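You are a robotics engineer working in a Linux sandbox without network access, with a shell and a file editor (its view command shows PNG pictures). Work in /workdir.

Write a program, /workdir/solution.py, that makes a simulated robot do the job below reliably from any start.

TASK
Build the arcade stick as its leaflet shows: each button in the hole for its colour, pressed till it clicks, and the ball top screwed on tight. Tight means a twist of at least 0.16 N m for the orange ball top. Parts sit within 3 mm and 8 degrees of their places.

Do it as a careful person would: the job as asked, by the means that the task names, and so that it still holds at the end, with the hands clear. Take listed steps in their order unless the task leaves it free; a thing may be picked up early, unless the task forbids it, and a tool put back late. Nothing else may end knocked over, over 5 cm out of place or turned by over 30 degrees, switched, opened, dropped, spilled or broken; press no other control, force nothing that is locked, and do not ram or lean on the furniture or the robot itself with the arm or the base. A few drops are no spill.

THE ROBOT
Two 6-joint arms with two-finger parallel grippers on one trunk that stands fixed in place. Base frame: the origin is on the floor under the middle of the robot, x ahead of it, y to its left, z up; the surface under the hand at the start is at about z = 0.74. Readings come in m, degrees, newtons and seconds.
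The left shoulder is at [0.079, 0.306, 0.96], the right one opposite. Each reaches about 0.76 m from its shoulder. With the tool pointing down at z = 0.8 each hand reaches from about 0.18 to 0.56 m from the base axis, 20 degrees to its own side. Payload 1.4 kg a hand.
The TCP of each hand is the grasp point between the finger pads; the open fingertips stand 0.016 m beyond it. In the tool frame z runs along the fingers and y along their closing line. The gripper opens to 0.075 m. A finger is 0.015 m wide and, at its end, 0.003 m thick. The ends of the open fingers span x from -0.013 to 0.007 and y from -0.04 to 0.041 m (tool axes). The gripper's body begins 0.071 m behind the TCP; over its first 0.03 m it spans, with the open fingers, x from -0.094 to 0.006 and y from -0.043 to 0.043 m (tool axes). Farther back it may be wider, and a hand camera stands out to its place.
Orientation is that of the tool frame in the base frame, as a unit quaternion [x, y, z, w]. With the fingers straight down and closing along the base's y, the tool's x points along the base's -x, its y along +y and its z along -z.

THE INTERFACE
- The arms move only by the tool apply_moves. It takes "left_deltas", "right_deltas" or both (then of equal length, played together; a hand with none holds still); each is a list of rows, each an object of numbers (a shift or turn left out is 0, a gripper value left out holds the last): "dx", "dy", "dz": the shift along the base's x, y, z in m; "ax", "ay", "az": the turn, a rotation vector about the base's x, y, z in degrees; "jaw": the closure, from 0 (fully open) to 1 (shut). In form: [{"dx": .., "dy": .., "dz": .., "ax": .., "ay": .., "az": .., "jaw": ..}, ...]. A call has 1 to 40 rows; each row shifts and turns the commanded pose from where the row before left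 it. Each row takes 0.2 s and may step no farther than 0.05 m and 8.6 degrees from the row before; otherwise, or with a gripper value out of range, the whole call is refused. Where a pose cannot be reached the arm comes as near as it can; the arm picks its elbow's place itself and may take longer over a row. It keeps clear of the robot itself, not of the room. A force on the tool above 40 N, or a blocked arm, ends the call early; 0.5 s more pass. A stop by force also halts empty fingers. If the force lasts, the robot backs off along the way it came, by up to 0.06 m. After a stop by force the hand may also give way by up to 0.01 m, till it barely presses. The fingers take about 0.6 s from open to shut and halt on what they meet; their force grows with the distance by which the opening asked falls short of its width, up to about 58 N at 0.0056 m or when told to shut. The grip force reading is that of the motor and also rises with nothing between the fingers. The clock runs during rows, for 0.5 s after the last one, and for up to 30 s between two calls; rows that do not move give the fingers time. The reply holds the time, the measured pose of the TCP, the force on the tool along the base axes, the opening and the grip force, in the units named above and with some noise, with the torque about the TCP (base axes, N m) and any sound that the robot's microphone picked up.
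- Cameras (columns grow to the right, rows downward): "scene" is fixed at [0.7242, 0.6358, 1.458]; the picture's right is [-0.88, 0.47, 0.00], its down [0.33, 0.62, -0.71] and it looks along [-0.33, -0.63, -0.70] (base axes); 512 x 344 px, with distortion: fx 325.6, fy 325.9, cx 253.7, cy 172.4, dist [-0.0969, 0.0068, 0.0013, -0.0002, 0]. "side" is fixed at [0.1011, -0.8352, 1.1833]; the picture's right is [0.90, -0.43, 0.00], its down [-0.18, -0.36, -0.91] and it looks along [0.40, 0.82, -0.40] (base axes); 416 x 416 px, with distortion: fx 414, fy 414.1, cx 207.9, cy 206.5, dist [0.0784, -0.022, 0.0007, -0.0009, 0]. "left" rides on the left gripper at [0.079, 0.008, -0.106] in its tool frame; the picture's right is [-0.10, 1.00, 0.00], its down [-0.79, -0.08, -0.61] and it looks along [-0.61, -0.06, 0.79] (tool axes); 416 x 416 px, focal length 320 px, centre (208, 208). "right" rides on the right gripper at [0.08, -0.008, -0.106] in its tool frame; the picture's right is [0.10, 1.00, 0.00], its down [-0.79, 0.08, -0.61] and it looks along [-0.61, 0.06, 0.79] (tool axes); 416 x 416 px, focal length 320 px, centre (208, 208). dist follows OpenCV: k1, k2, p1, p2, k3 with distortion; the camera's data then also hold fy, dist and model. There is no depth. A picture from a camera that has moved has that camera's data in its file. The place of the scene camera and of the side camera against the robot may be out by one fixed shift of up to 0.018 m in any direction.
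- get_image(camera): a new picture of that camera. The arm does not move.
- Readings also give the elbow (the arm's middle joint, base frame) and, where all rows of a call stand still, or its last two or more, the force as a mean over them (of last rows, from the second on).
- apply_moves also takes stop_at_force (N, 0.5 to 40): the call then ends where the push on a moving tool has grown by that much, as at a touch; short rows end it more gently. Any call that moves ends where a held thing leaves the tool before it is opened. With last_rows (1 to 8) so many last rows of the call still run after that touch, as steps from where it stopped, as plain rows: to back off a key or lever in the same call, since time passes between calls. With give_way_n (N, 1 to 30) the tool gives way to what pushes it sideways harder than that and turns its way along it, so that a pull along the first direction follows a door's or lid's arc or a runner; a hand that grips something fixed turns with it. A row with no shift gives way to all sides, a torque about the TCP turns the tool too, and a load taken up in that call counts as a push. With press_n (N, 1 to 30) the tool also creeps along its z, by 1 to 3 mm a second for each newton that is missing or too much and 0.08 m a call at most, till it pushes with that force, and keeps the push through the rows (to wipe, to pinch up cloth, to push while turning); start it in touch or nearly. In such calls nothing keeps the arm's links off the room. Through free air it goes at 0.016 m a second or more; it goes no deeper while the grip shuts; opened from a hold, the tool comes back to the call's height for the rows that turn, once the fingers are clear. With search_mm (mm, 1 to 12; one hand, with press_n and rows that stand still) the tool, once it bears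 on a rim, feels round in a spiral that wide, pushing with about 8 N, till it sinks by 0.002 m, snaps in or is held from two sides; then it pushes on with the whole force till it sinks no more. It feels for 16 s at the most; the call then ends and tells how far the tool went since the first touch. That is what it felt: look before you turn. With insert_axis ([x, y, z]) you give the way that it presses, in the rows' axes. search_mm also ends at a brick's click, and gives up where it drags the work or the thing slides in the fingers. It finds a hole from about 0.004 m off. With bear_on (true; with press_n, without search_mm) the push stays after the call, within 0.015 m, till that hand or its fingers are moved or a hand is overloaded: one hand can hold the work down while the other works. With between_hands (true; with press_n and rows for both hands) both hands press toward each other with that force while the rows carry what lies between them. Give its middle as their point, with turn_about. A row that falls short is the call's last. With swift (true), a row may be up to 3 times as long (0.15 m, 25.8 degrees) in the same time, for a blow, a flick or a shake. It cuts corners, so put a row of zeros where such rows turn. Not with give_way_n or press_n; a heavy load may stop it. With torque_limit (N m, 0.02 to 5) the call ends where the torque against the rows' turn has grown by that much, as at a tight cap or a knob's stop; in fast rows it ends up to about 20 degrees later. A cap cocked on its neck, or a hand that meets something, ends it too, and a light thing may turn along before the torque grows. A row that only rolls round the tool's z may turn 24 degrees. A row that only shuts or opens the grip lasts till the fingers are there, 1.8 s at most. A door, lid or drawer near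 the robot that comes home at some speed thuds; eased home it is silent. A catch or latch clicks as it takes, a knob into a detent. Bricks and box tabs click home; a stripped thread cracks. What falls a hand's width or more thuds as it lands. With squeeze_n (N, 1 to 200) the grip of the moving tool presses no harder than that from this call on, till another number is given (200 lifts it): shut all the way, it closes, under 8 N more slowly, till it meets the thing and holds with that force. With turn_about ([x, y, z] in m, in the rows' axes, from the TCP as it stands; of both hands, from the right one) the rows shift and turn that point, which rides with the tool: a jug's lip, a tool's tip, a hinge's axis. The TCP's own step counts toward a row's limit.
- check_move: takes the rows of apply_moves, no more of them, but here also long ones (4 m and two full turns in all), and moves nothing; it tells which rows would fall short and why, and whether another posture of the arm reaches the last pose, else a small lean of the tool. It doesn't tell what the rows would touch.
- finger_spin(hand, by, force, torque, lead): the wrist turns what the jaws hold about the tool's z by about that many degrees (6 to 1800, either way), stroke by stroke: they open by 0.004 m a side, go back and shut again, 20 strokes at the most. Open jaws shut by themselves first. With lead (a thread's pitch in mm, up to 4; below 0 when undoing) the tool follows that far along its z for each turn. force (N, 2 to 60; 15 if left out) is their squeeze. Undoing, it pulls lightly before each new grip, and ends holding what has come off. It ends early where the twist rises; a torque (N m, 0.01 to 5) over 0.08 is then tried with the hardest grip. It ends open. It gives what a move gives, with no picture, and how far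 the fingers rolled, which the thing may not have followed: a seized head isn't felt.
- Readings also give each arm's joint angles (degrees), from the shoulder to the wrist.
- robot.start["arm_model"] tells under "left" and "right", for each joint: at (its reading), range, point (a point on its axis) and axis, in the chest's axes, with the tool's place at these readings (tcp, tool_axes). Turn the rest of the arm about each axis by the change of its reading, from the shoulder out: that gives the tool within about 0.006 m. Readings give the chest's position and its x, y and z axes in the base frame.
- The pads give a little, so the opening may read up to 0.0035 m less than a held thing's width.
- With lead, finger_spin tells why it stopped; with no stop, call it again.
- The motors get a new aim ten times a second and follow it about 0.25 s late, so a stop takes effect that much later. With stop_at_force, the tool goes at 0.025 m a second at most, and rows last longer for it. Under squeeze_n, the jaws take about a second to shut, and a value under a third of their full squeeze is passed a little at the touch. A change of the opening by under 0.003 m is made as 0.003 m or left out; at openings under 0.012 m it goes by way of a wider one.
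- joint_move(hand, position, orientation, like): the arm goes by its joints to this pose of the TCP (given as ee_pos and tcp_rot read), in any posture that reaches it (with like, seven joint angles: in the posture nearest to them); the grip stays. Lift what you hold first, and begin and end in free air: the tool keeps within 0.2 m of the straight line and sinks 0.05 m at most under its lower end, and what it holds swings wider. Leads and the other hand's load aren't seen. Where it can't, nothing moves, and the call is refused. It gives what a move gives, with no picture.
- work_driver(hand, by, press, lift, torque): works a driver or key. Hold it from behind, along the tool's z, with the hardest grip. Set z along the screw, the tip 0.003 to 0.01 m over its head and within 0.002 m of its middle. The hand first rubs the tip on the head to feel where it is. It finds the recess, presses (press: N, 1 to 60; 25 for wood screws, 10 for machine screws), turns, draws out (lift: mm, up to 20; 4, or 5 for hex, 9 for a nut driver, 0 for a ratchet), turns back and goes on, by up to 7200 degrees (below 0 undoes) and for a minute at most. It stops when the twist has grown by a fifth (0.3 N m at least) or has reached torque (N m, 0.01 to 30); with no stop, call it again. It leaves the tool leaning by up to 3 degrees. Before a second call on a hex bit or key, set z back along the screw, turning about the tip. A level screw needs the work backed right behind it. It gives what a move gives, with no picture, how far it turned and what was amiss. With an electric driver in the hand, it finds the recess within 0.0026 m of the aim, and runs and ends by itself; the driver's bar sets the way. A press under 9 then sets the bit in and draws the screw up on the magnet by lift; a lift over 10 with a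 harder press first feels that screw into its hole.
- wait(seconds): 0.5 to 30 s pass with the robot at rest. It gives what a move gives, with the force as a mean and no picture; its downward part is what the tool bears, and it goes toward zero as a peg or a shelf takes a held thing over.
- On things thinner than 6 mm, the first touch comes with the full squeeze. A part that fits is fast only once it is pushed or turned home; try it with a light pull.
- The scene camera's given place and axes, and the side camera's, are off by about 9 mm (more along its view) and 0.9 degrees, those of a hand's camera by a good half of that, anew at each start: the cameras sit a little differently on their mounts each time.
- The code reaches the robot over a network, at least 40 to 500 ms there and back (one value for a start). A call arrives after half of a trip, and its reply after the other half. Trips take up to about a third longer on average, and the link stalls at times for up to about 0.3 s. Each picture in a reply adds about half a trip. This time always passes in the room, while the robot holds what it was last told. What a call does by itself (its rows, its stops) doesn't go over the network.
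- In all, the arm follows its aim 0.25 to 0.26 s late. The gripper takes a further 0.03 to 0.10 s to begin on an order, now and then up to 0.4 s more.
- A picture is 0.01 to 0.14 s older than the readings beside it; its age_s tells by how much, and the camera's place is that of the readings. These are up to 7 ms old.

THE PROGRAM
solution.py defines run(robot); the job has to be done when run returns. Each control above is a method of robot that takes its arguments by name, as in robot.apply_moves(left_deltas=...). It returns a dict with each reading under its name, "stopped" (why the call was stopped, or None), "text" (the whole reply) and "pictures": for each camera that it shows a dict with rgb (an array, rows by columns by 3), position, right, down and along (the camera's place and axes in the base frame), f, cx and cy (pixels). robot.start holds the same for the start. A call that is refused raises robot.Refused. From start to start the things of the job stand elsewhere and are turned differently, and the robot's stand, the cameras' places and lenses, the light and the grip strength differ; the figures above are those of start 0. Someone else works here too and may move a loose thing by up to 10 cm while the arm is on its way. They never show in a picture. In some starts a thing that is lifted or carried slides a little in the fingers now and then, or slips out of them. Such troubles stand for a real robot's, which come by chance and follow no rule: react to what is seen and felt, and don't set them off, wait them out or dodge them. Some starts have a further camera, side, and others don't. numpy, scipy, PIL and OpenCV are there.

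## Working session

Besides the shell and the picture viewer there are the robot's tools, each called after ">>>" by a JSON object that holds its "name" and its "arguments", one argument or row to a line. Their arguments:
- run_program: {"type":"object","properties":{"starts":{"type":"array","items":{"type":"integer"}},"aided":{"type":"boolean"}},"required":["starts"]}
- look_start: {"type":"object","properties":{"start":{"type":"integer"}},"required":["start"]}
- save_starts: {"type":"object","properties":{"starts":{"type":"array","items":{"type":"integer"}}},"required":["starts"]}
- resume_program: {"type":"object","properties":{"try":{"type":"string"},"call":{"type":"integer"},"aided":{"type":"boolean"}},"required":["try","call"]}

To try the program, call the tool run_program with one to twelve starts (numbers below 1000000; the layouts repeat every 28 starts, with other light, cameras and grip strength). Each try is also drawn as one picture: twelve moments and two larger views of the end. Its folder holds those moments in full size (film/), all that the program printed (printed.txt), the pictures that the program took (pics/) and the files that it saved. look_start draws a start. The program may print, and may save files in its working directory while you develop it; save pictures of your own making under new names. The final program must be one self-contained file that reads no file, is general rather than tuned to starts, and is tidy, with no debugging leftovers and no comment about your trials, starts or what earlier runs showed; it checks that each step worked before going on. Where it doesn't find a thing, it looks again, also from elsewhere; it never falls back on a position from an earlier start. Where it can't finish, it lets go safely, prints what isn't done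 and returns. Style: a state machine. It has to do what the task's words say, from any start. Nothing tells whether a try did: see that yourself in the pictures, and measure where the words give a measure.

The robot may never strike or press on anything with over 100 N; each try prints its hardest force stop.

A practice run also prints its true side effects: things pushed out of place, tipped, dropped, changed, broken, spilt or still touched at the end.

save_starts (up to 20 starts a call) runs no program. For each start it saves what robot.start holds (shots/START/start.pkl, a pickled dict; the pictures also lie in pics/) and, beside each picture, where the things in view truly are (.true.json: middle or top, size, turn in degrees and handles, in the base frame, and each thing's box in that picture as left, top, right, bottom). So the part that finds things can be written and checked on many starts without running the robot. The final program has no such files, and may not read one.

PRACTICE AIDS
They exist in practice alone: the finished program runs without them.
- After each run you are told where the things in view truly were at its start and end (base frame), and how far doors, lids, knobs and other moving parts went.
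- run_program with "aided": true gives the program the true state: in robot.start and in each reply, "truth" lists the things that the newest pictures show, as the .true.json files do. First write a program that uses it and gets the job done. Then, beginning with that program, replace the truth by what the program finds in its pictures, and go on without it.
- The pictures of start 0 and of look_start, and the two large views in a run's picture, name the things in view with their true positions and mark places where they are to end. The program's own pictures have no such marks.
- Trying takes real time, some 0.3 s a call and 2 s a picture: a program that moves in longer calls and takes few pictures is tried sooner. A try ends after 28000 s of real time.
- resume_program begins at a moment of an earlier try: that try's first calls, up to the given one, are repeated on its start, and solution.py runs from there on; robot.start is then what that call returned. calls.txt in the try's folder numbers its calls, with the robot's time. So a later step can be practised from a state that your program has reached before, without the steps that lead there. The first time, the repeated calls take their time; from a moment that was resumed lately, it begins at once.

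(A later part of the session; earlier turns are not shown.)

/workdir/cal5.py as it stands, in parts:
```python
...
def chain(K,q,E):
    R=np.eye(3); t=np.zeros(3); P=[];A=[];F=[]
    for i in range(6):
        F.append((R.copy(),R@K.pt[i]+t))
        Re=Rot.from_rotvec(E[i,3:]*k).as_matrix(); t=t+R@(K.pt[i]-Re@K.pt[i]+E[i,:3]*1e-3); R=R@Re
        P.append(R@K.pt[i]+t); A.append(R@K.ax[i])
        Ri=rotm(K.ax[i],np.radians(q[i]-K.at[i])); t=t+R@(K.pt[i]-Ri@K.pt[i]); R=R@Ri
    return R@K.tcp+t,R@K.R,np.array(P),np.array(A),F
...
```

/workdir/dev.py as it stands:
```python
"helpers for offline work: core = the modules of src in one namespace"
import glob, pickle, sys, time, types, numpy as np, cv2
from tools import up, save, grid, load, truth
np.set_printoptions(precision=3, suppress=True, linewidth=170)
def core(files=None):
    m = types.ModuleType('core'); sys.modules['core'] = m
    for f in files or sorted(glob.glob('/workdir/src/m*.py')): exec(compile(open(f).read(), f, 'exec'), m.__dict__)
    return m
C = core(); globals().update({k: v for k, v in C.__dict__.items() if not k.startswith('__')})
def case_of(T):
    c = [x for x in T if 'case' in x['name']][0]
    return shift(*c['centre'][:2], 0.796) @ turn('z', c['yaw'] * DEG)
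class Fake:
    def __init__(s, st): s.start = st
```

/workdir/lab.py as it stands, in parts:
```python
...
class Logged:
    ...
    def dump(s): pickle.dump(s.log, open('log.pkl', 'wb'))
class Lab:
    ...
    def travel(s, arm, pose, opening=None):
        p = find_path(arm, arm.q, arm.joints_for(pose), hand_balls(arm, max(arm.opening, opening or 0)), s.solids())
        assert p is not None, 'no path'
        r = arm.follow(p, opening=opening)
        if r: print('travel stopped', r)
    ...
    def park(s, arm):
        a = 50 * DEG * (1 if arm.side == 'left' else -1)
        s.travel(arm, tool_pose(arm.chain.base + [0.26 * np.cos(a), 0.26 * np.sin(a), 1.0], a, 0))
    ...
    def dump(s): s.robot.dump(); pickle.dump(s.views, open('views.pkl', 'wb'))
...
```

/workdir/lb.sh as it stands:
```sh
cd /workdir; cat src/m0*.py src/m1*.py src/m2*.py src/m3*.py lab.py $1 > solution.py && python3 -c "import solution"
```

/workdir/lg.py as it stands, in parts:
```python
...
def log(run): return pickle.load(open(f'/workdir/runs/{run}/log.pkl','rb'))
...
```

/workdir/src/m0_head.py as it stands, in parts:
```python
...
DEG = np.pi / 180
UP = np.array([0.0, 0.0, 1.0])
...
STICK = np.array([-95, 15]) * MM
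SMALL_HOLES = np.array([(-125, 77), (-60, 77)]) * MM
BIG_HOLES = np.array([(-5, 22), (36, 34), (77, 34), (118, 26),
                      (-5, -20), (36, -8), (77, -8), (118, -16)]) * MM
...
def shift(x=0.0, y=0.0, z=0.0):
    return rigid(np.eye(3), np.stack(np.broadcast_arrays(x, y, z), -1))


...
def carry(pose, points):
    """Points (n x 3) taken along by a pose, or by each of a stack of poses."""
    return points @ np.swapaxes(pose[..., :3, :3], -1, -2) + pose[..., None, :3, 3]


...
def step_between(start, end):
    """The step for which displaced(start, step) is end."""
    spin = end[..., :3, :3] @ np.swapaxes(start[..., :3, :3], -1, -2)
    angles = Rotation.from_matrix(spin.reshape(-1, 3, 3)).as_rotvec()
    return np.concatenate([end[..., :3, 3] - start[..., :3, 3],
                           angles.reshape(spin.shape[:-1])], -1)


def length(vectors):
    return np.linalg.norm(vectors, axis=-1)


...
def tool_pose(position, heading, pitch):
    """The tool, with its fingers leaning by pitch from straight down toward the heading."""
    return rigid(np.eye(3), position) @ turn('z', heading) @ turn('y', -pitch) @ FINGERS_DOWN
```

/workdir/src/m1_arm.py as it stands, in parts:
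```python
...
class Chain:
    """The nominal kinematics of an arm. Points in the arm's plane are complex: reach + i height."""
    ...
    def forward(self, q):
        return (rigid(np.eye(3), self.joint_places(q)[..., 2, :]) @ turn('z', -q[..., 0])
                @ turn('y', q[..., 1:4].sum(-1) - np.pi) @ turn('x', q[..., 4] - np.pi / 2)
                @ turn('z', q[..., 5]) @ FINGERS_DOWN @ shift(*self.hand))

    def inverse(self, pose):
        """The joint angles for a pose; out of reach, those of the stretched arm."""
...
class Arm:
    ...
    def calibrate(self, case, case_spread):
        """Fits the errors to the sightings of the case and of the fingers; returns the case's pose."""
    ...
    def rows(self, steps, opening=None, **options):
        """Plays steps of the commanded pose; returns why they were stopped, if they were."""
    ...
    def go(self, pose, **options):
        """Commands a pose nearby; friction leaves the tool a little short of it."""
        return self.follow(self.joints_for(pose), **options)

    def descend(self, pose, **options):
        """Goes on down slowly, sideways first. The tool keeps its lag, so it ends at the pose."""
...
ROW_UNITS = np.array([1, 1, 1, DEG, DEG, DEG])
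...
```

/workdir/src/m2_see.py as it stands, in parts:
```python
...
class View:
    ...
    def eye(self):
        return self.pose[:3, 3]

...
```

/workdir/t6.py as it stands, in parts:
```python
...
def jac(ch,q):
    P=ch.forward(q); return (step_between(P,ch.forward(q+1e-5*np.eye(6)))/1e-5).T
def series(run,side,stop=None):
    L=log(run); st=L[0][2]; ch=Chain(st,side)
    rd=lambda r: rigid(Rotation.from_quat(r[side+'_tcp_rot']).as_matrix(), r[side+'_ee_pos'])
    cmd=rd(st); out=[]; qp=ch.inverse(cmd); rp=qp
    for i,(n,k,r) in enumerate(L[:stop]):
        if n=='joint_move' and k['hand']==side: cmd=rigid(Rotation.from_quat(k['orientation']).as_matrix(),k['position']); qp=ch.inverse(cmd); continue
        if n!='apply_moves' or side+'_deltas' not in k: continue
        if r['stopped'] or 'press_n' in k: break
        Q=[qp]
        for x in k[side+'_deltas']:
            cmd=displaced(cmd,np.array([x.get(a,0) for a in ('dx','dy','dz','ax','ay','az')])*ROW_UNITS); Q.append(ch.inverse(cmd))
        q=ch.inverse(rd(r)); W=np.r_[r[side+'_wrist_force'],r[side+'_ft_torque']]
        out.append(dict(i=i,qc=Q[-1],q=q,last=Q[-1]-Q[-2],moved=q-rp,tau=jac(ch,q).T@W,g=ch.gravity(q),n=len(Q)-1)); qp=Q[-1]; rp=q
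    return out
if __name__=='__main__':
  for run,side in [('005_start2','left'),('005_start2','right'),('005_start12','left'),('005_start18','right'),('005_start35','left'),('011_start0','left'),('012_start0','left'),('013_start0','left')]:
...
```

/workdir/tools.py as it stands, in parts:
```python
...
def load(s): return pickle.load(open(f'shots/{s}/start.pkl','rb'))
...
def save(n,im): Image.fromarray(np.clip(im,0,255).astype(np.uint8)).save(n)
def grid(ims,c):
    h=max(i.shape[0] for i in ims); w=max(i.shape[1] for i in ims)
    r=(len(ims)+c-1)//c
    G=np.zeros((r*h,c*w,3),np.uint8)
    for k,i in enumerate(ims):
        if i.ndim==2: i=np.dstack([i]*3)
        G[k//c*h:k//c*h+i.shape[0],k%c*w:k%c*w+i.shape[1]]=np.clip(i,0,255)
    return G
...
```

```bash
cd /workdir && cat > t7.py <<'E'
from t6 import *
for run,side in [('005_start2','left'),('005_start2','right'),('005_start12','left'),('005_start12','right'),('005_start18','right'),('005_start35','left'),('011_start0','left'),('012_start0','left'),('013_start0','left')]:
    S=series(run,side); ch=Chain(log(run)[0][2],side)
    e=np.array([s['q']-s['qc'] for s in S]); m=np.array([s['moved'] for s in S]); last=np.array([s['last'] for s in S]); g=np.array([np.r_[0,s['g'],0] for s in S])
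    Ji=np.array([np.linalg.inv(jac(ch,s['qc'])) for s in S]); R=np.array([ch.forward(s['qc'])[:3,:3] for s in S])
    Ji[:,:,3:]=Ji[:,:,3:]@R
    n=len(S); A=np.concatenate([Ji,np.sign(m)[:,:,None]*np.eye(6),g[:,:,None]*np.eye(6)[:,1:5]],2).reshape(n*6,-1); k=(abs(m)>0.7*DEG).ravel()
    c=np.linalg.lstsq(A[k],e.ravel()[k],None)[0]; res=np.where(k,e.ravel()-A@c,np.nan).reshape(n,6)
    print(run,side,n,'off mm',(c[:3]*1e3).round(1),(c[3:6]/DEG).round(2),'dir',(c[6:12]/DEG).round(2),'g',(c[12:]/DEG).round(3),'res',(np.nanstd(res,0)/DEG).round(2))
E
python3 t7.py; python3 - <<'E'
import sys; sys.path.insert(0,'/workdir')
from t6 import *
S=series('012_start0','left')
for s in S[:60]: print(s['i'],s['n'],((s['q']-s['qc'])/DEG).round(2),(s['moved']/DEG).round(2),(s['last']/DEG).round(2))
E
```

```text
005_start2 left 46 off mm [ 0.5 -0.7 -1.8] [ 0.05 -0.08  0.06] dir [-0.04 -0.16 -0.11 -0.07 -0.18 -0.12] g [-0.    -0.019  0.491  0.714] res [0.16 0.47 0.69 0.42 0.16 0.22]
005_start2 right 46 off mm [-0.3 -1.  -1.2] [-0.16 -0.23 -0.22] dir [-0.16 -0.26  0.    0.01 -0.05 -0.21] g [ 0.047 -0.172  0.93   1.153] res [0.18 0.45 0.68 0.47 0.17 0.22]
005_start12 left 46 off mm [-0.6 -0.2 -1.3] [0.09 0.22 0.17] dir [-0.09 -0.21 -0.2  -0.25 -0.18 -0.09] g [-0.006  0.001 -0.031 -0.242] res [0.18 0.35 0.62 0.32 0.12 0.22]
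005_start12 right 46 off mm [ 1.7 -0.3 -1.3] [-0.07 -0.07 -0.04] dir [-0.05 -0.15 -0.2  -0.24 -0.08 -0.07] g [-0.053  0.102 -0.525 -0.174] res [0.21 0.37 0.4  0.34 0.14 0.22]
005_start18 right 46 off mm [ 2.5 -0.9 -2.1] [-0.15  0.07  0.19] dir [-0.04 -0.21 -0.2  -0.19 -0.03 -0.13] g [-0.051  0.118 -0.779  0.044] res [0.17 0.42 0.6  0.4  0.16 0.2 ]
005_start35 left 46 off mm [ 0.5  0.6 -2.7] [-0.09  0.61  0.09] dir [-0.06 -0.14 -0.02 -0.02 -0.09 -0.12] g [-0.024 -0.02  -0.295 -1.569] res [0.18 0.42 0.66 0.4  0.22 0.21]
011_start0 left 123 off mm [-21.4   9.5 -14.1] [-4.68  5.21  0.14] dir [-0.11 -0.38 -0.13 -0.19 -0.   -0.17] g [-0.104  0.011 -6.091  0.   ] res [0.04 0.18 0.18 0.13  nan 0.09]
012_start0 left 98 off mm [-77.3 -45.1 -18.7] [ 9.73 19.82  0.02] dir [-0.15 -0.11 -0.19 -0.4  28.71 -0.4 ] g [   0.072   -0.152  -29.087 5343.718] res [0.09 0.26 0.33 0.24 0.   0.18]
013_start0 left 18 off mm [-0.7 -1.6  0.6] [-0.   -0.08  0.13] dir [-0.12 -0.27 -0.15 -0.41 -0.08 -0.18] g [-0.008  0.064 -0.32   0.344] res [0.06 0.19 0.39 0.26 0.05 0.07]
1 21 [-0.25 -0.32  0.24  0.08 -0.08 -0.61] [  7.13  39.61 -32.59 -31.78  -0.39  18.01] [ 0.35  1.9  -1.56 -1.52 -0.01  0.89]
2 24 [-0.1  -0.05  0.22 -0.04 -0.12 -0.45] [ 0.15  0.27 -0.02 -0.12 -0.04  0.16] [-0.01  0.02 -0.08  0.05 -0.   -0.01]
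3 1 [-0.05  0.06 -0.27  0.34  0.11  0.01] [ 0.05  0.11 -0.49  0.38  0.23  0.46] [0. 0. 0. 0. 0. 0.]
4 2 [ 0.03  0.58  0.06  0.07  0.06 -0.01] [ 0.09 -0.24 -5.18  6.   -0.05 -0.03] [ 0.   -0.27 -2.94  3.21  0.    0.  ]
5 6 [-0.03 -0.18 -0.39  0.33  0.07 -0.06] [-0.06  0.    5.06 -6.01  0.01 -0.05] [ 0.    0.11  0.49 -0.6   0.    0.  ]
6 1 [-0.02 -0.18  0.2  -0.15  0.08 -0.05] [ 0.01 -0.    0.59 -0.48  0.01  0.01] [0. 0. 0. 0. 0. 0.]
7 1 [-0.02 -0.13  0.28 -0.16  0.12  0.06] [ 0.    0.04  0.08 -0.01  0.04  0.11] [0. 0. 0. 0. 0. 0.]
8 2 [-0.02  0.28  0.81 -0.74  0.14  0.04] [-0.01 -0.35 -4.98  5.68  0.03 -0.02] [ 0.   -0.27 -2.94  3.21  0.    0.  ]
9 6 [-0.03 -0.38  0.49 -0.23  0.08 -0.06] [-0.    0.1   5.19 -5.76 -0.06 -0.09] [ 0.    0.11  0.49 -0.6   0.    0.  ]
10 1 [-0.01 -0.39  0.5  -0.24  0.08 -0.05] [ 0.01 -0.01  0.01 -0.    0.    0.01] [0. 0. 0. 0. 0. 0.]
11 1 [-0.05 -0.49  0.71 -0.46  0.06 -0.08] [-0.04 -0.1   0.21 -0.22 -0.03 -0.03] [0. 0. 0. 0. 0. 0.]
12 2 [ 0.02  0.09  0.87 -0.61  0.16  0.08] [ 0.07 -0.18 -5.34  6.11  0.11  0.16] [ 0.   -0.27 -2.94  3.21  0.    0.  ]
13 6 [-0.02 -0.49  0.24 -0.09  0.06 -0.04] [-0.04  0.18  4.87 -5.75 -0.1  -0.12] [ 0.    0.11  0.49 -0.6   0.    0.  ]
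14 1 [-0.09 -0.24  0.11  0.02 -0.06 -0.09] [-0.07  0.25 -0.13  0.11 -0.12 -0.05] [0. 0. 0. 0. 0. 0.]
15 2 [ 0.05  0.29  0.26 -0.2   0.04  0.02] [ 0.14 -0.23 -5.35  6.05  0.1   0.1 ] [ 0.   -0.27 -2.94  3.21  0.    0.  ]
16 6 [-0.18 -0.21 -0.18  0.28 -0.07 -0.06] [-0.23  0.26  5.06 -5.79 -0.11 -0.08] [ 0.    0.11  0.49 -0.6   0.    0.  ]
17 1 [-0.11 -0.08 -0.17  0.24 -0.06 -0.11] [ 0.07  0.13  0.02 -0.04  0.02 -0.05] [0. 0. 0. 0. 0. 0.]
18 1 [-0.11 -0.08 -0.17  0.24 -0.06 -0.11] [0. 0. 0. 0. 0. 0.] [0. 0. 0. 0. 0. 0.]
19 2 [-0.1   0.3   0.38 -0.22 -0.01 -0.12] [ 0.   -0.38 -4.96  5.81  0.04 -0.02] [ 0.   -0.27 -2.94  3.21  0.    0.  ]
20 6 [-0.01 -0.25  0.18  0.06 -0.02 -0.02] [ 0.09  0.21  5.31 -5.99 -0.    0.1 ] [ 0.    0.11  0.49 -0.6   0.    0.  ]
21 1 [-0.04 -0.31  0.44 -0.24 -0.04 -0.04] [-0.02 -0.06  0.25 -0.3  -0.02 -0.02] [0. 0. 0. 0. 0. 0.]
22 1 [-0.01 -0.29  0.4  -0.23  0.11  0.07] [ 0.03  0.02 -0.04  0.01  0.15  0.11] [0. 0. 0. 0. 0. 0.]
23 2 [-0.04  0.13  0.72 -0.5   0.03  0.05] [-0.03 -0.34 -5.19  6.01 -0.08 -0.02] [ 0.   -0.27 -2.94  3.21  0.    0.  ]
24 6 [-0.01 -0.37 -0.05  0.07  0.09  0.08] [ 0.03  0.26  4.74 -5.7   0.07  0.03] [ 0.    0.11  0.49 -0.6   0.    0.  ]
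25 1 [ 0.06 -0.13  0.29 -0.13 -0.15 -0.17] [ 0.07  0.24  0.34 -0.2  -0.24 -0.24] [0. 0. 0. 0. 0. 0.]
26 1 [-0.1  -0.03 -0.2   0.25 -0.19 -0.2 ] [-0.16  0.1  -0.48  0.38 -0.04 -0.03] [0. 0. 0. 0. 0. 0.]
27 2 [-0.13  0.39  0.17 -0.09 -0.16 -0.24] [-0.04 -0.34 -5.14  5.93  0.03 -0.04] [ 0.   -0.27 -2.94  3.21  0.    0.  ]
28 6 [-0.06 -0.05 -0.38  0.46 -0.17 -0.16] [ 0.07  0.31  4.96 -5.72 -0.01  0.08] [ 0.    0.11  0.49 -0.6   0.    0.  ]
29 1 [-0.06 -0.1  -0.   -0.   -0.18 -0.15] [ 0.   -0.05  0.38 -0.46 -0.01  0.01] [0. 0. 0. 0. 0. 0.]
30 2 [-0.21  0.2   0.7  -0.65 -0.19 -0.19] [-0.15 -0.46 -4.81  5.63 -0.01 -0.04] [ 0.   -0.27 -2.94  3.21  0.    0.  ]
31 6 [-0.06 -0.49  0.22 -0.07 -0.2  -0.14] [ 0.15  0.07  5.03 -5.69 -0.01  0.05] [ 0.    0.11  0.49 -0.6   0.    0.  ]
32 1 [ 0.08 -0.24 -0.01  0.11  0.23  0.01] [ 0.14  0.25 -0.23  0.18  0.44  0.16] [0. 0. 0. 0. 0. 0.]
33 1 [ 0.08 -0.24 -0.01  0.11  0.23  0.01] [0. 0. 0. 0. 0. 0.] [0. 0. 0. 0. 0. 0.]
34 2 [-0.06  0.36  0.16 -0.05  0.   -0.08] [-0.14 -0.16 -5.35  6.1  -0.23 -0.1 ] [ 0.   -0.27 -2.94  3.21  0.    0.  ]
35 6 [ 0.01 -0.28 -0.07  0.11  0.08 -0.03] [ 0.07  0.12  5.28 -6.1   0.08  0.06] [ 0.    0.11  0.49 -0.6   0.    0.  ]
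36 1 [ 0.02 -0.15  0.31 -0.17  0.11 -0.02] [ 0.01  0.13  0.38 -0.29  0.03  0.01] [0. 0. 0. 0. 0. 0.]
37 1 [ 0.05 -0.29  0.43 -0.26  0.09 -0.1 ] [ 0.03 -0.14  0.11 -0.09 -0.02 -0.08] [0. 0. 0. 0. 0. 0.]
38 2 [ 0.09  0.13  0.72 -0.52  0.14 -0.08] [ 0.04 -0.33 -5.21  6.02  0.05  0.01] [ 0.   -0.27 -2.94  3.21  0.    0.  ]
39 6 [ 0.01 -0.34 -0.16  0.04  0.06 -0.02] [-0.08  0.28  4.63 -5.71 -0.08  0.06] [ 0.    0.11  0.49 -0.6   0.    0.  ]
40 1 [ 0.08 -0.06 -0.29  0.36  0.13  0.02] [ 0.07  0.28 -0.14  0.32  0.07  0.05] [0. 0. 0. 0. 0. 0.]
41 1 [ 0.04 -0.21  0.15 -0.18  0.1   0.01] [-0.04 -0.15  0.45 -0.54 -0.03 -0.02] [0. 0. 0. 0. 0. 0.]
42 2 [ 0.05  0.42  0.11 -0.18  0.15 -0.01] [ 0.01 -0.13 -5.56  6.26  0.05 -0.01] [ 0.   -0.27 -2.94  3.21  0.    0.  ]
43 6 [ 0.   -0.24 -0.02  0.14  0.09 -0.03] [-0.05  0.09  5.38 -5.94 -0.06 -0.03] [ 0.    0.11  0.49 -0.6   0.    0.  ]
44 1 [-0.01 -0.31  0.24 -0.16  0.07 -0.04] [-0.01 -0.07  0.26 -0.31 -0.02 -0.01] [0. 0. 0. 0. 0. 0.]
45 2 [ 0.06  0.11  1.02 -0.78  0.16  0.  ] [ 0.07 -0.34 -4.73  5.65  0.08  0.05] [ 0.   -0.27 -2.94  3.21  0.    0.  ]
46 6 [ 0.09 -0.45  0.13 -0.14  0.07 -0.06] [ 0.03  0.2   4.62 -5.62 -0.08 -0.06] [ 0.    0.11  0.49 -0.6   0.    0.  ]
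47 1 [ 0.01  0.27 -0.51  0.36  0.11 -0.04] [-0.08  0.73 -0.64  0.5   0.04  0.02] [0. 0. 0. 0. 0. 0.]
48 1 [ 0.01  0.28 -0.5   0.34  0.11 -0.04] [ 0.    0.    0.02 -0.02  0.    0.  ] [0. 0. 0. 0. 0. 0.]
49 2 [-0.04  0.81 -0.21  0.11  0.03 -0.08] [-0.05 -0.23 -5.22  6.04 -0.08 -0.05] [ 0.   -0.27 -2.94  3.21  0.    0.  ]
50 6 [ 0.05  0.03 -0.1   0.2   0.13 -0.  ] [ 0.09 -0.02  5.61 -6.18  0.1   0.08] [ 0.    0.11  0.49 -0.6   0.    0.  ]
51 6 [ 0.06  0.12 -0.27  0.39  0.15  0.01] [ 0.01  0.09 -0.17  0.19  0.02  0.01] [ 0.   -0.   -0.02  0.02  0.    0.  ]
52 1 [ 0.04  0.13 -0.29  0.39  0.14 -0.01] [-0.02  0.01 -0.02  0.01 -0.01 -0.02] [0. 0. 0. 0. 0. 0.]
53 2 [ 0.02  0.47  0.14 -0.01  0.05 -0.02] [-0.02 -0.42 -5.08  5.87 -0.09 -0.01] [ 0.   -0.27 -2.94  3.21  0.    0.  ]
54 6 [-0.02 -0.13 -0.36  0.48  0.09 -0.05] [-0.04  0.16  5.   -5.78  0.05 -0.03] [ 0.    0.11  0.49 -0.6   0.    0.  ]
55 6 [-0.03 -0.15 -0.03  0.06  0.08 -0.06] [-0.01 -0.02  0.33 -0.43 -0.02 -0.01] [ 0.   -0.   -0.02  0.02  0.    0.  ]
56 1 [ 0.04 -0.17  0.29 -0.11  0.11 -0.01] [ 0.07 -0.02  0.33 -0.17  0.04  0.05] [0. 0. 0. 0. 0. 0.]
57 2 [ 0.05  0.08  0.87 -0.71  0.14 -0.  ] [ 0.01 -0.51 -4.93  5.67  0.03  0.01] [ 0.   -0.27 -2.94  3.21  0.    0.  ]
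58 6 [-0.01 -0.6   0.2  -0.06  0.05 -0.04] [-0.07  0.08  4.84 -5.62 -0.09 -0.04] [ 0.    0.11  0.49 -0.6   0.    0.  ]
59 6 [ 0.   -0.18 -0.06  0.13 -0.02 -0.01] [ 0.01  0.42 -0.27  0.2  -0.07  0.03] [ 0.   -0.   -0.02  0.02  0.    0.  ]
60 2 [ 0.14  0.63 -0.53  0.5   0.07 -0.02] [ 0.14  0.06 -5.97  6.63  0.09 -0.01] [ 0.   -0.27 -2.94  3.21  0.    0.  ]
numpy/lib/_nanfunctions_impl.py:2015: RuntimeWarning: Degrees of freedom <= 0 for slice.
  var = nanvar(a, axis=axis, dtype=dtype, out=out, ddof=ddof,
```

```bash
cd /workdir && sed -i "s/q=ch.inverse(rd(r)); W=/q=np.array(r[side+'_joint angles'])[[0,1,3,4,5,6]]*DEG*[1 if side=='left' else -1,1,1,1,1,1]; qi=ch.inverse(rd(r)); W=/; s/out.append(dict(i=i,/out.append(dict(i=i,qi=qi,jaw=k[side+'_deltas'][0].get('jaw'),/" t6.py && python3 t7.py 2>/dev/null; python3 - <<'E'
import sys; sys.path.insert(0,'/workdir')
from t6 import *
S=series('012_start0','left')
for s in S[:36]: print(s['i'],s['n'],s['jaw'] is not None,((s['q']-s['qc'])/DEG).round(2),(s['moved']/DEG).round(1),((s['qi']-s['q'])/DEG).round(2))
L=log('013_start0'); p=L[21][2]['pictures']['left']; print({k:v for k,v in p.items() if k!='rgb'})
E
```

```text
005_start2 left 46 off mm [ 0.6 -0.7 -1.8] [ 0.04 -0.06  0.05] dir [-0.04 -0.16 -0.1  -0.05 -0.16 -0.11] g [ 0.001 -0.026  0.544  0.696] res [0.15 0.48 0.71 0.44 0.16 0.22]
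005_start2 right 46 off mm [  9.7  -4.  -42. ] [-0.29  3.81 -8.3 ] dir [ 0.46  0.02 -1.43 -0.54  0.38 43.87] g [  -0.645    0.069    2.65  -156.216] res [ 1.04  1.87  3.58  3.15  1.29 58.66]
005_start12 left 46 off mm [-0.7 -0.5 -1.2] [0.11 0.19 0.19] dir [-0.09 -0.22 -0.21 -0.23 -0.18 -0.1 ] g [-0.004 -0.001  0.097 -0.269] res [0.18 0.35 0.62 0.33 0.13 0.22]
005_start12 right 46 off mm [ 31.3  10.3 -64.4] [ -0.61  12.71 -12.12] dir [ 1.75  1.61 -1.7  -0.87 -2.53 64.58] g [  -2.18     2.559   -8.955 -131.796] res [ 4.86  4.5   7.6   6.4   4.6  63.21]
005_start18 right 46 off mm [ 33.   11.7 -66.2] [ 0.44 10.98  2.42] dir [ 2.09  0.4  -3.84 -2.25 -1.26 59.1 ] g [  -2.053    2.643  -10.937 -133.6  ] res [ 3.81  4.22  8.04  5.91  3.82 62.79]
005_start35 left 46 off mm [ 0.8  0.4 -2.6] [-0.1   0.55  0.12] dir [-0.06 -0.13  0.01  0.01 -0.08 -0.11] g [-0.019 -0.028 -0.2   -1.288] res [0.17 0.41 0.65 0.39 0.22 0.2 ]
011_start0 left 123 off mm [-16.4   7.   -9.3] [-3.45  3.41  0.08] dir [-0.12 -0.4  -0.13 -0.18  0.   -0.17] g [-0.015 -0.171 -3.412  0.   ] res [0.04 0.15 0.16 0.1   nan 0.  ]
012_start0 left 98 off mm [-64.5 -37.4 -12.8] [ 8.05 16.06  0.05] dir [-0.16 -0.2  -0.2  -0.36 23.84 -0.35] g [   0.105   -0.195  -23.827 4682.132] res [0.1  0.16 0.3  0.24 0.   0.14]
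013_start0 left 18 off mm [-0.8 -1.4  0.7] [ 0.   -0.11  0.1 ] dir [-0.12 -0.27 -0.12 -0.4  -0.05 -0.14] g [-0.002  0.059 -0.318  0.414] res [0.06 0.17 0.36 0.25 0.03 0.09]
1 21 False [-0.29 -0.39  0.51 -0.14 -0.05 -0.53] [  7.1  39.5 -32.3 -32.   -0.4  18.1] [ 0.04  0.07 -0.27  0.22 -0.03 -0.07]
2 24 False [-0.09 -0.09  0.31 -0.04 -0.05 -0.43] [ 0.2  0.3 -0.2  0.1  0.   0.1] [-0.02  0.03 -0.09  0.   -0.07 -0.02]
3 1 True [-0.09 -0.09  0.01  0.16  0.05 -0.03] [ 0.   0.  -0.3  0.2  0.1  0.4] [ 0.03  0.14 -0.29  0.18  0.06  0.04]
4 2 False [ 0.01  0.57  0.12 -0.01  0.05 -0.03] [ 0.1 -0.1 -5.4  6.1  0.   0. ] [ 0.02  0.01 -0.06  0.09  0.01  0.02]
5 6 False [-0.09 -0.19 -0.29  0.26  0.05 -0.03] [-0.1  0.   5.1 -6.   0.   0. ] [ 0.05  0.01 -0.11  0.07  0.01 -0.03]
6 1 True [-0.09 -0.19  0.41 -0.24  0.05 -0.03] [ 0.   0.   0.7 -0.5  0.   0. ] [ 0.06  0.01 -0.21  0.09  0.03 -0.02]
7 1 True [-0.09 -0.19  0.41 -0.24  0.05 -0.03] [0. 0. 0. 0. 0. 0.] [ 0.07  0.05 -0.13  0.09  0.07  0.09]
8 2 False [-0.09  0.27  0.82 -0.71  0.05 -0.03] [ 0.  -0.3 -5.1  5.8  0.   0. ] [ 0.06  0.01 -0.01 -0.03  0.09  0.07]
9 6 False [-0.09 -0.49  0.61 -0.34  0.05 -0.03] [ 0.   0.   5.3 -5.9  0.   0. ] [ 0.06  0.11 -0.12  0.11  0.03 -0.03]
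10 1 True [-0.09 -0.39  0.61 -0.34  0.05 -0.03] [0.  0.1 0.  0.  0.  0. ] [ 0.07  0.   -0.11  0.1   0.03 -0.02]
11 1 True [-0.09 -0.39  0.61 -0.34  0.05 -0.03] [0. 0. 0. 0. 0. 0.] [ 0.03 -0.1   0.1  -0.11  0.   -0.05]
12 2 False [ 0.01  0.07  0.82 -0.61  0.05 -0.03] [ 0.1 -0.3 -5.3  6.   0.   0. ] [ 0.01  0.01  0.05 -0.    0.11  0.11]
13 6 False [ 0.01 -0.59  0.41 -0.24  0.05 -0.03] [ 0.   0.1  5.1 -5.9  0.   0. ] [-0.03  0.1  -0.18  0.15  0.01 -0.01]
14 1 True [-0.09 -0.19  0.01  0.06  0.05 -0.03] [-0.1  0.4 -0.4  0.3  0.   0. ] [-0.   -0.06  0.1  -0.04 -0.11 -0.06]
15 2 False [ 0.01  0.27  0.32 -0.21 -0.05 -0.03] [ 0.1 -0.3 -5.2  6.  -0.1  0. ] [ 0.03  0.02 -0.06  0.01  0.08  0.05]
16 6 False [-0.19 -0.29 -0.09  0.16 -0.05 -0.03] [-0.2  0.2  5.1 -5.9  0.   0. ] [ 0.01  0.08 -0.09  0.12 -0.03 -0.03]
17 1 True [-0.09 -0.19  0.11 -0.04 -0.05 -0.03] [ 0.1  0.1  0.2 -0.2  0.   0. ] [-0.02  0.11 -0.28  0.28 -0.01 -0.08]
18 1 True [-0.09 -0.19  0.11 -0.04 -0.05 -0.03] [0. 0. 0. 0. 0. 0.] [-0.02  0.11 -0.28  0.28 -0.01 -0.08]
19 2 False [-0.09  0.27  0.42 -0.21 -0.05 -0.03] [ 0.  -0.3 -5.2  6.1  0.   0. ] [-0.02  0.03 -0.04 -0.    0.03 -0.09]
20 6 False [ 0.01 -0.29  0.31 -0.04 -0.05 -0.03] [ 0.1  0.2  5.4 -6.1  0.   0. ] [-0.03  0.04 -0.13  0.1   0.03  0.01]
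21 1 True [-0.09 -0.29  0.41 -0.24 -0.05 -0.03] [-0.1  0.   0.1 -0.2  0.   0. ] [ 0.05 -0.03  0.03  0.    0.01 -0.01]
22 1 True [-0.09 -0.29  0.41 -0.24 -0.05  0.07] [0.  0.  0.  0.  0.  0.1] [ 0.08 -0.   -0.01  0.01  0.16  0.  ]
23 2 False [-0.09  0.07  0.72 -0.51 -0.05  0.07] [ 0.  -0.4 -5.2  6.   0.   0. ] [ 0.05  0.06 -0.    0.02  0.07 -0.02]
24 6 False [-0.09 -0.49  0.11 -0.04 -0.05  0.07] [ 0.   0.2  4.9 -5.8  0.   0. ] [ 0.08  0.12 -0.17  0.12  0.14  0.01]
25 1 True [ 0.01 -0.09  0.21 -0.04 -0.05 -0.13] [ 0.1  0.4  0.1  0.   0.  -0.2] [ 0.04 -0.04  0.07 -0.09 -0.1  -0.03]
26 1 True [-0.09 -0.09  0.01  0.06 -0.15 -0.13] [-0.1  0.  -0.2  0.1 -0.1  0. ] [-0.01  0.06 -0.21  0.19 -0.04 -0.06]
27 2 False [-0.09  0.37  0.22 -0.11 -0.15 -0.13] [ 0.  -0.3 -5.3  6.1  0.   0. ] [-0.05  0.02 -0.05  0.02 -0.02 -0.11]
28 6 False [-0.09 -0.09 -0.19  0.36 -0.15 -0.13] [ 0.   0.3  5.1 -5.8  0.   0. ] [ 0.03  0.04 -0.19  0.1  -0.03 -0.03]
29 1 True [-0.09 -0.19  0.11 -0.14 -0.15 -0.13] [ 0.  -0.1  0.3 -0.5  0.   0. ] [ 0.03  0.08 -0.11  0.14 -0.04 -0.02]
30 2 False [-0.19  0.17  0.82 -0.71 -0.15 -0.13] [-0.1 -0.4 -4.8  5.7  0.   0. ] [-0.02  0.03 -0.12  0.07 -0.04 -0.06]
31 6 False [ 0.01 -0.49  0.21 -0.04 -0.15 -0.13] [ 0.2  0.1  4.9 -5.6  0.   0. ] [-0.07 -0.    0.01 -0.02 -0.06 -0.01]
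32 1 True [ 0.01 -0.19  0.01  0.06  0.15 -0.13] [ 0.   0.3 -0.2  0.1  0.3  0. ] [ 0.06 -0.05 -0.02  0.05  0.08  0.14]
33 1 True [ 0.01 -0.19  0.01  0.06  0.15 -0.13] [0. 0. 0. 0. 0. 0.] [ 0.06 -0.05 -0.02  0.05  0.08  0.14]
34 2 False [-0.09  0.27  0.42 -0.11  0.05 -0.13] [-0.1 -0.3 -5.1  6.1 -0.1  0. ] [ 0.02  0.09 -0.26  0.06 -0.05  0.05]
35 6 False [ 0.01 -0.29 -0.09  0.26  0.15 -0.13] [ 0.1  0.2  5.  -5.9  0.1  0. ] [-0.01  0.01  0.02 -0.14 -0.07  0.11]
36 1 True [ 0.01 -0.29  0.51 -0.34  0.15 -0.03] [ 0.   0.   0.6 -0.6  0.   0.1] [ 0.    0.14 -0.2   0.17 -0.04  0.01]
{'position': array([0.534, 0.116, 0.85 ]), 'right': array([0.366, 0.93 , 0.016]), 'down': array([ 0.167, -0.083,  0.982]), 'along': array([ 0.915, -0.357, -0.186]), 'f': 320.2, 'cx': 208.0, 'cy': 208.0, 'age_s': 0.028}
```

```bash
cd /workdir
cat > e6.py <<'E'
def experiment(L):
    L.park(L.arms['left']); arm = L.arms['right']; L.calibrate(arm, 5); out = []
    p = carry(L.case, np.array([[0.0, -0.062, 0]]))[0]; az = np.arctan2(*(p - arm.chain.base)[1::-1])
    for pitch, dh in ((0, 0), (20, 0), (40, 0), (25, 60)):
        T = lambda z: tool_pose(p + z * UP, az + dh * DEG, pitch * DEG) @ shift(z=-0.016)
        L.travel(arm, T(0.03), 0); arm.descend(T(0.008)); P0 = arm.pose
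        for k in range(12):
            arm.rows([[0, 0, -0.0015, 0, 0, 0]] * 2 + [np.zeros(6)] * 3)
            st = L.link.state; out.append((pitch, dh, k, arm.command, arm.reading, st['right_joint angles'], st['right_wrist_force'], st['right_ft_torque'], st.get('right_mean force')))
            if k % 2: print(pitch, k, (step_between(P0, arm.pose) / ROW_UNITS * [1e3, 1e3, 1e3, 1, 1, 1]).round(1), st['right_wrist_force'], st['stopped'])
            if st['stopped']: break
        arm.go(T(0.04), stride=0.01)
    pickle.dump(out, open('press.pkl', 'wb'))
E
sh lb.sh e6.py
```

```text
(no output)
```

>>> {"name": "run_program", "arguments": {
  "starts": [0],
  "aided": true
}}

```text
start 0: the program ran to its end; ended at 143 s after 71 calls; force stops 0; side effects: none; picture: runs/014_start0/film.png
truly, at the start (base frame, m): grey arcade stick case middle [0.509, -0.104, 0.789], turned -93.0 degrees; black shaft cover middle [0.661, 0.073, 0.755], turned -107.0 degrees; white dust washer middle [0.583, 0.175, 0.755], turned -90.0 degrees; wooden palm rest middle [0.439, 0.281, 0.748], turned -1.0 degrees; red arcade button middle [0.356, -0.301, 0.756], turned 46.0 degrees; yellow arcade button middle [0.593, 0.372, 0.756], turned -7.0 degrees; green arcade button middle [0.417, -0.379, 0.756], turned -136.0 degrees; blue arcade button middle [0.417, -0.476, 0.756], turned 83.0 degrees; green arcade button middle [0.295, 0.099, 0.756], turned -25.0 degrees; blue arcade button middle [0.604, -0.377, 0.756], turned -157.0 degrees; red arcade button middle [0.512, -0.377, 0.756], turned -20.0 degrees; yellow arcade button middle [0.398, 0.125, 0.756], turned -175.0 degrees; small white arcade button middle [0.344, -0.201, 0.756], turned 179.0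 degrees; small purple arcade button middle [0.748, 0.136, 0.756], turned -99.0 degrees; orange ball top middle [0.664, 0.144, 0.756], turned -2.0 degrees; black pickup middle [0.43, -0.54, 0.757], turned -90.0 degrees
truly, at the end (base frame, m): grey arcade stick case middle [0.509, -0.104, 0.789], turned -93.0 degrees; black shaft cover middle [0.661, 0.073, 0.755], turned -107.0 degrees; white dust washer middle [0.583, 0.175, 0.755], turned -90.0 degrees; wooden palm rest middle [0.439, 0.281, 0.748], turned -1.0 degrees; red arcade button middle [0.356, -0.301, 0.756], turned 46.0 degrees; yellow arcade button middle [0.593, 0.372, 0.756], turned -7.0 degrees; green arcade button middle [0.417, -0.379, 0.756], turned -136.0 degrees; blue arcade button middle [0.417, -0.476, 0.756], turned 83.0 degrees; green arcade button middle [0.295, 0.099, 0.756], turned -25.0 degrees; blue arcade button middle [0.604, -0.377, 0.756], turned -157.0 degrees; red arcade button middle [0.512, -0.377, 0.756], turned -20.0 degrees; yellow arcade button middle [0.398, 0.125, 0.756], turned -175.0 degrees; small white arcade button middle [0.344, -0.201, 0.756], turned 179.0 degrees; small purple arcade button middle [0.748, 0.136, 0.756], turned -99.0 degrees; orange ball top middle [0.664, 0.144, 0.756], turned -2.0 degrees; lever parts board middle [0.555, 0.175, 0.747], turned -90.0 degrees
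cal right [1.9 2.5 1.4 1.1 1.4 2.1] [ 0.  -0.  -0.3 -0.2  0.1 -1.6]
0 1 [ 0.2  0.4 -4.8 -0.   0.  -0. ] [0.2, 0.2, 0.2] None
0 3 [ 0.3  0.3 -8.8 -0.   0.  -0. ] [1.2, 0.9, 2.8] None
0 5 [ 0.4  0.3 -9.  -0.   0.  -0. ] [0.2, 0.7, 5.0] None
0 7 [-0.   0.7 -9.2  0.1 -0.2  0.1] [0.6, 0.5, 6.6] None
0 9 [ 0.1  0.5 -9.4  0.1 -0.2  0. ] [0.1, -0.4, 8.1] None
0 11 [-0.   0.6 -9.7  0.2 -0.3  0.1] [-0.8, 0.0, 9.7] None
20 1 [-0.8 -0.1 -6.4 -0.   0.1  0.1] [0.2, -0.4, 0.2] None
20 3 [-0.4 -0.2 -9.9 -0.   0.  -0. ] [-0.1, -0.7, 3.1] None
20 5 [ -0.6  -0.1 -10.2  -0.    0.    0. ] [-1.4, -0.5, 5.4] None
20 7 [ -0.3  -0.2 -10.5  -0.1  -0.1  -0.1] [-2.9, -1.0, 9.9] None
20 9 [ -0.4  -0.  -10.8  -0.1  -0.1  -0.1] [-3.0, -2.0, 12.3] None
20 11 [ -0.5  -0.3 -11.1  -0.   -0.2  -0.1] [-4.1, -1.6, 14.4] None
40 1 [-0.5 -0.  -6.1 -0.   0.1  0. ] [0.6, 0.3, 0.7] None
40 3 [ 1.1  0.5 -8.2  0.2 -0.3  0. ] [-0.4, 0.1, 2.1] None
40 5 [ 3.5  2.4 -8.5  0.6 -1.1  0. ] [-2.9, -1.7, 5.2] None
40 7 [ 7.1  3.9 -9.   0.9 -1.9 -0.1] [-2.7, -1.8, 7.4] None
40 9 [11.2  5.9 -9.5  1.5 -3.1  0.1] [-3.4, -2.1, 8.0] None
40 11 [20.5 10.7 -9.6  2.8 -5.5 -0. ] [-0.1, -1.2, 6.1] None
25 1 [ 0.7  0.7 -5.2  0.1 -0.1  0.1] [-0.3, 0.0, 1.1] None
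25 3 [ 0.5  1.  -5.4  0.1 -0.1 -0. ] [0.1, -0.4, 3.5] None
25 5 [ 0.4  1.2 -5.7  0.2  0.  -0.1] [-1.1, -0.7, 6.9] None
25 7 [ 0.4  1.3 -6.1  0.4 -0.  -0.3] [-2.1, -1.9, 10.2] None
25 9 [ 0.   1.9 -6.4  0.7  0.2 -0.5] [-2.6, -2.7, 11.8] None
25 11 [ 0.   1.9 -6.7  0.8  0.1 -0.6] [-2.7, -3.1, 15.3] None
```

```bash
cd /workdir && cat > t8.py <<'E'
from t6 import *
D=pickle.load(open('runs/014_start0/press.pkl','rb')); ch=Chain(log('014_start0')[0][2],'right')
E=[];Tq=[]
for pitch,dh,k,cmd,rd,ja,F,T,mF in D:
    q=ch.inverse(rd); qc=ch.inverse(cmd); J=jac(ch,q); tau=J.T@np.r_[mF,T]; E.append(q-qc); Tq.append(tau)
    if k%3==2: print(pitch,k,((q-qc)/DEG).round(2),tau.round(2),mF,T)
E=np.array(E);Tq=np.array(Tq)
for j in range(5):
    c=np.polyfit(E[:,j],Tq[:,j],1); print(j+1,c,(Tq[:,j]-np.polyval(c,E[:,j])).std(), abs(Tq[:,j]).max())
E
python3 t8.py
```

```text
0 2 [-0.03 -0.42 -0.24  0.45  0.06 -0.16] [-0.1  -0.58 -0.4  -0.07  0.03  0.  ] [0.37, 0.43, 1.22] [0.0, 0.0, 0.01]
0 5 [-0.03 -1.14 -0.92  1.73  0.03 -0.15] [-0.01 -2.22 -1.27  0.    0.   -0.04] [0.71, 0.49, 4.98] [0.0, -0.03, -0.04]
0 8 [-0.1  -2.18 -1.05  2.67 -0.02 -0.23] [-0.08 -3.36 -1.74  0.25  0.02  0.  ] [0.49, 0.44, 7.95] [-0.02, 0.03, 0.01]
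0 11 [-0.08 -3.09 -1.37  3.77  0.07 -0.07] [-0.04 -4.23 -1.8   0.76  0.02 -0.02] [-0.79, -0.28, 10.65] [-0.02, 0.07, -0.01]
20 2 [ 0.01 -0.59  0.14  0.01  0.23  0.05] [ 0.09 -0.15 -0.1  -0.03 -0.04  0.01] [0.09, -0.19, 0.32] [0.0, -0.02, 0.0]
20 5 [ 0.   -1.48 -0.34  1.27  0.19 -0.06] [ 0.06 -2.13 -1.08  0.05 -0.04 -0.03] [-0.83, -0.47, 5.65] [-0.04, 0.04, -0.04]
20 8 [-0.07 -2.5  -0.84  2.69  0.01 -0.21] [ 0.08 -4.11 -1.75  0.32 -0.01  0.01] [-2.67, -1.59, 11.22] [0.0, 0.06, 0.01]
20 11 [-0.03 -3.66 -1.12  4.03 -0.   -0.17] [-0.01 -5.35 -2.03  0.63 -0.    0.02] [-4.37, -2.26, 14.98] [-0.03, 0.08, 0.02]
40 2 [ 0.13 -0.63 -0.11  0.23  0.16 -0.04] [ 0.   -0.21 -0.14 -0.06  0.    0.01] [-0.02, -0.04, 0.53] [0.0, 0.0, 0.01]
40 5 [ 0.12 -1.75 -0.19  0.15  0.22 -0.08] [ 0.11 -1.5  -0.56 -0.11 -0.03 -0.01] [-1.55, -1.06, 4.48] [-0.01, 0.07, -0.01]
40 8 [ 0.08 -2.57 -0.38 -0.45  0.15  0.05] [-0.09 -2.64 -0.7  -0.12  0.04  0.  ] [-3.98, -1.86, 8.02] [-0.01, 0.04, 0.02]
40 11 [ 0.11 -2.55 -0.67 -3.46  0.12 -0.08] [ 0.03 -2.61 -1.38 -0.61 -0.    0.02] [-1.62, -0.96, 6.67] [0.02, -0.02, 0.02]
25 2 [ 0.2  -0.85 -0.21  0.59 -0.02  0.21] [-0.19 -0.93 -0.49 -0.    0.15  0.02] [-0.4, 0.18, 2.34] [0.03, 0.0, 0.04]
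25 5 [ 0.16 -1.75 -0.85  2.09  0.07 -0.1 ] [ 0.15 -2.69 -1.09  0.33  0.12 -0.08] [-1.67, -1.22, 7.33] [-0.03, 0.03, 0.0]
25 8 [ 0.25 -2.76 -1.21  3.32  0.35 -0.23] [ 0.37 -4.09 -1.65  0.48  0.16 -0.1 ] [-2.44, -2.21, 11.1] [-0.01, 0.04, 0.02]
25 11 [ 0.3  -3.91 -1.4   4.42  0.62 -0.68] [ 0.77 -5.5  -2.18  0.68  0.08 -0.16] [-3.19, -3.53, 15.02] [-0.07, 0.04, -0.01]
1 [55.538 -0.015] 0.12529376177160367 0.7661996147047546
2 [87.727  0.388] 0.5334247026048259 5.503849494164472
3 [79.183 -0.216] 0.21824580255791168 2.183285390922145
4 [ 8.992 -0.063] 0.0967745056414784 0.7578420602863551
5 [10.515  0.001] 0.04979048362820669 0.20029916325472594
```

```bash
cd /workdir
cat > t9.py <<'E'
from dev import *
import json,os
def alltruth(s):
    T={}
    for f in sorted(glob.glob(f'shots/{s}/pics/*.true.json')):
        for t in json.load(open(f))['things']: T[(t['name'],tuple(t['centre']))]=t
    return list(T.values())
if __name__=='__main__':
  B=np.array([[0.06,0.3],[0.06,-0.3]]); ims=[]
  for s in range(28):
    T=alltruth(s); c=case_of(T); d=lambda p:length(B-np.array(p)[:2])
    holes=carry(c,np.c_[np.vstack([SMALL_HOLES,BIG_HOLES]),np.zeros(10)]); st=carry(c,np.r_[STICK,0][None])[0]; pr=carry(c,np.array([[0,-.074,0]]))[0]
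    parts=[t for t in T if any(w in t['name'] for w in ('button','cover','washer','ball top','palm'))]
    far=sorted([(d(t['centre']).min(),t['name'].split()[-1][:4]) for t in parts])[::-1]
    near=min(d(t['centre']).min() for t in parts)
    print(s,len(parts),'holes %.2f'%max(d(h).min() for h in holes),'stick',d(st).round(2),'rest',d(pr).round(2),'far',' '.join('%s%.3f'%(n,x) for x,n in far if x>0.62),'near %.2f'%near,'y %.2f..%.2f x %.2f..%.2f'%(min(t['centre'][1] for t in parts),max(t['centre'][1] for t in parts),min(t['centre'][0] for t in parts),max(t['centre'][0] for t in parts)))
    im=cv2.resize(load(s)['pictures']['scene']['rgb'],(320,215),interpolation=cv2.INTER_AREA); cv2.putText(im,str(s),(4,16),0,0.6,(255,255,0),2); ims.append(im)
  save('v/a.png',grid(ims,5))
E
python3 t9.py
```

```text
0 14 holes 0.60 stick [0.56 0.55] rest [0.55 0.43] far butt0.707 cove0.642 top0.624 near 0.30 y -0.48..0.37 x 0.29..0.75
1 14 holes 0.59 stick [0.43 0.42] rest [0.56 0.43] far butt0.704 butt0.639 near 0.23 y -0.28..0.46 x 0.21..0.74
2 14 holes 0.53 stick [0.46 0.59] rest [0.43 0.46] far  near 0.26 y -0.33..0.49 x 0.28..0.67
3 14 holes 0.55 stick [0.52 0.5 ] rest [0.53 0.38] far butt0.632 butt0.624 near 0.26 y -0.39..0.35 x 0.21..0.68
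4 14 holes 0.48 stick [0.51 0.26] rest [0.59 0.37] far  near 0.22 y -0.38..0.35 x 0.18..0.65
5 14 holes 0.57 stick [0.54 0.5 ] rest [0.54 0.37] far butt0.632 near 0.23 y -0.50..0.35 x 0.25..0.63
6 14 holes 0.56 stick [0.53 0.49] rest [0.53 0.37] far cove0.649 near 0.21 y -0.40..0.35 x 0.24..0.64
7 14 holes 0.55 stick [0.48 0.56] rest [0.47 0.43] far top0.622 near 0.23 y -0.36..0.40 x 0.28..0.64
8 14 holes 0.56 stick [0.51 0.52] rest [0.5 0.4] far  near 0.24 y -0.38..0.37 x 0.22..0.65
9 14 holes 0.60 stick [0.55 0.57] rest [0.54 0.44] far butt0.713 top0.671 butt0.634 near 0.25 y -0.36..0.36 x 0.30..0.77
10 14 holes 0.47 stick [0.48 0.28] rest [0.6  0.33] far butt0.628 near 0.28 y -0.44..0.34 x 0.34..0.64
11 14 holes 0.57 stick [0.67 0.55] rest [0.54 0.49] far  near 0.24 y -0.39..0.34 x 0.28..0.62
12 14 holes 0.46 stick [0.39 0.52] rest [0.39 0.39] far butt0.638 butt0.624 near 0.24 y -0.29..0.47 x 0.30..0.65
13 14 holes 0.58 stick [0.5  0.38] rest [0.63 0.44] far cove0.694 butt0.681 top0.681 butt0.628 near 0.25 y -0.48..0.28 x 0.31..0.73
14 14 holes 0.57 stick [0.54 0.5 ] rest [0.54 0.37] far  near 0.29 y -0.42..0.29 x 0.24..0.62
15 14 holes 0.42 stick [0.26 0.55] rest [0.39 0.62] far butt0.627 near 0.22 y 0.00..0.72 x 0.14..0.69
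16 14 holes 0.59 stick [0.48 0.45] rest [0.59 0.55] far rest0.642 cove0.638 near 0.22 y -0.34..0.50 x 0.27..0.70
17 14 holes 0.53 stick [0.45 0.55] rest [0.44 0.42] far top0.669 butt0.622 near 0.20 y -0.35..0.41 x 0.24..0.66
18 14 holes 0.49 stick [0.48 0.52] rest [0.36 0.54] far  near 0.15 y -0.28..0.53 x 0.20..0.66
19 14 holes 0.68 stick [0.52 0.5 ] rest [0.65 0.53] far wash0.663 butt0.650 near 0.30 y -0.43..0.35 x 0.34..0.71
20 14 holes 0.50 stick [0.61 0.49] rest [0.48 0.45] far  near 0.20 y -0.38..0.36 x 0.26..0.62
21 14 holes 0.41 stick [0.28 0.79] rest [0.26 0.67] far  near 0.12 y 0.08..0.80 x -0.02..0.60
22 14 holes 0.49 stick [0.63 0.49] rest [0.5  0.48] far top0.671 butt0.622 near 0.32 y -0.42..0.37 x 0.38..0.67
23 14 holes 0.57 stick [0.42 0.4 ] rest [0.55 0.42] far cove0.645 near 0.18 y -0.35..0.37 x 0.22..0.68
24 14 holes 0.61 stick [0.58 0.54] rest [0.57 0.42] far butt0.684 butt0.664 butt0.627 near 0.19 y -0.44..0.27 x 0.25..0.71
25 14 holes 0.58 stick [0.51 0.59] rest [0.49 0.46] far top0.670 butt0.652 butt0.626 wash0.622 near 0.28 y -0.37..0.38 x 0.32..0.69
26 14 holes 0.57 stick [0.54 0.5 ] rest [0.54 0.37] far butt0.635 near 0.17 y -0.48..0.34 x 0.21..0.68
27 14 holes 0.54 stick [0.73 0.45] rest [0.73 0.55] far butt0.622 near 0.21 y -0.45..0.28 x 0.26..0.67
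```

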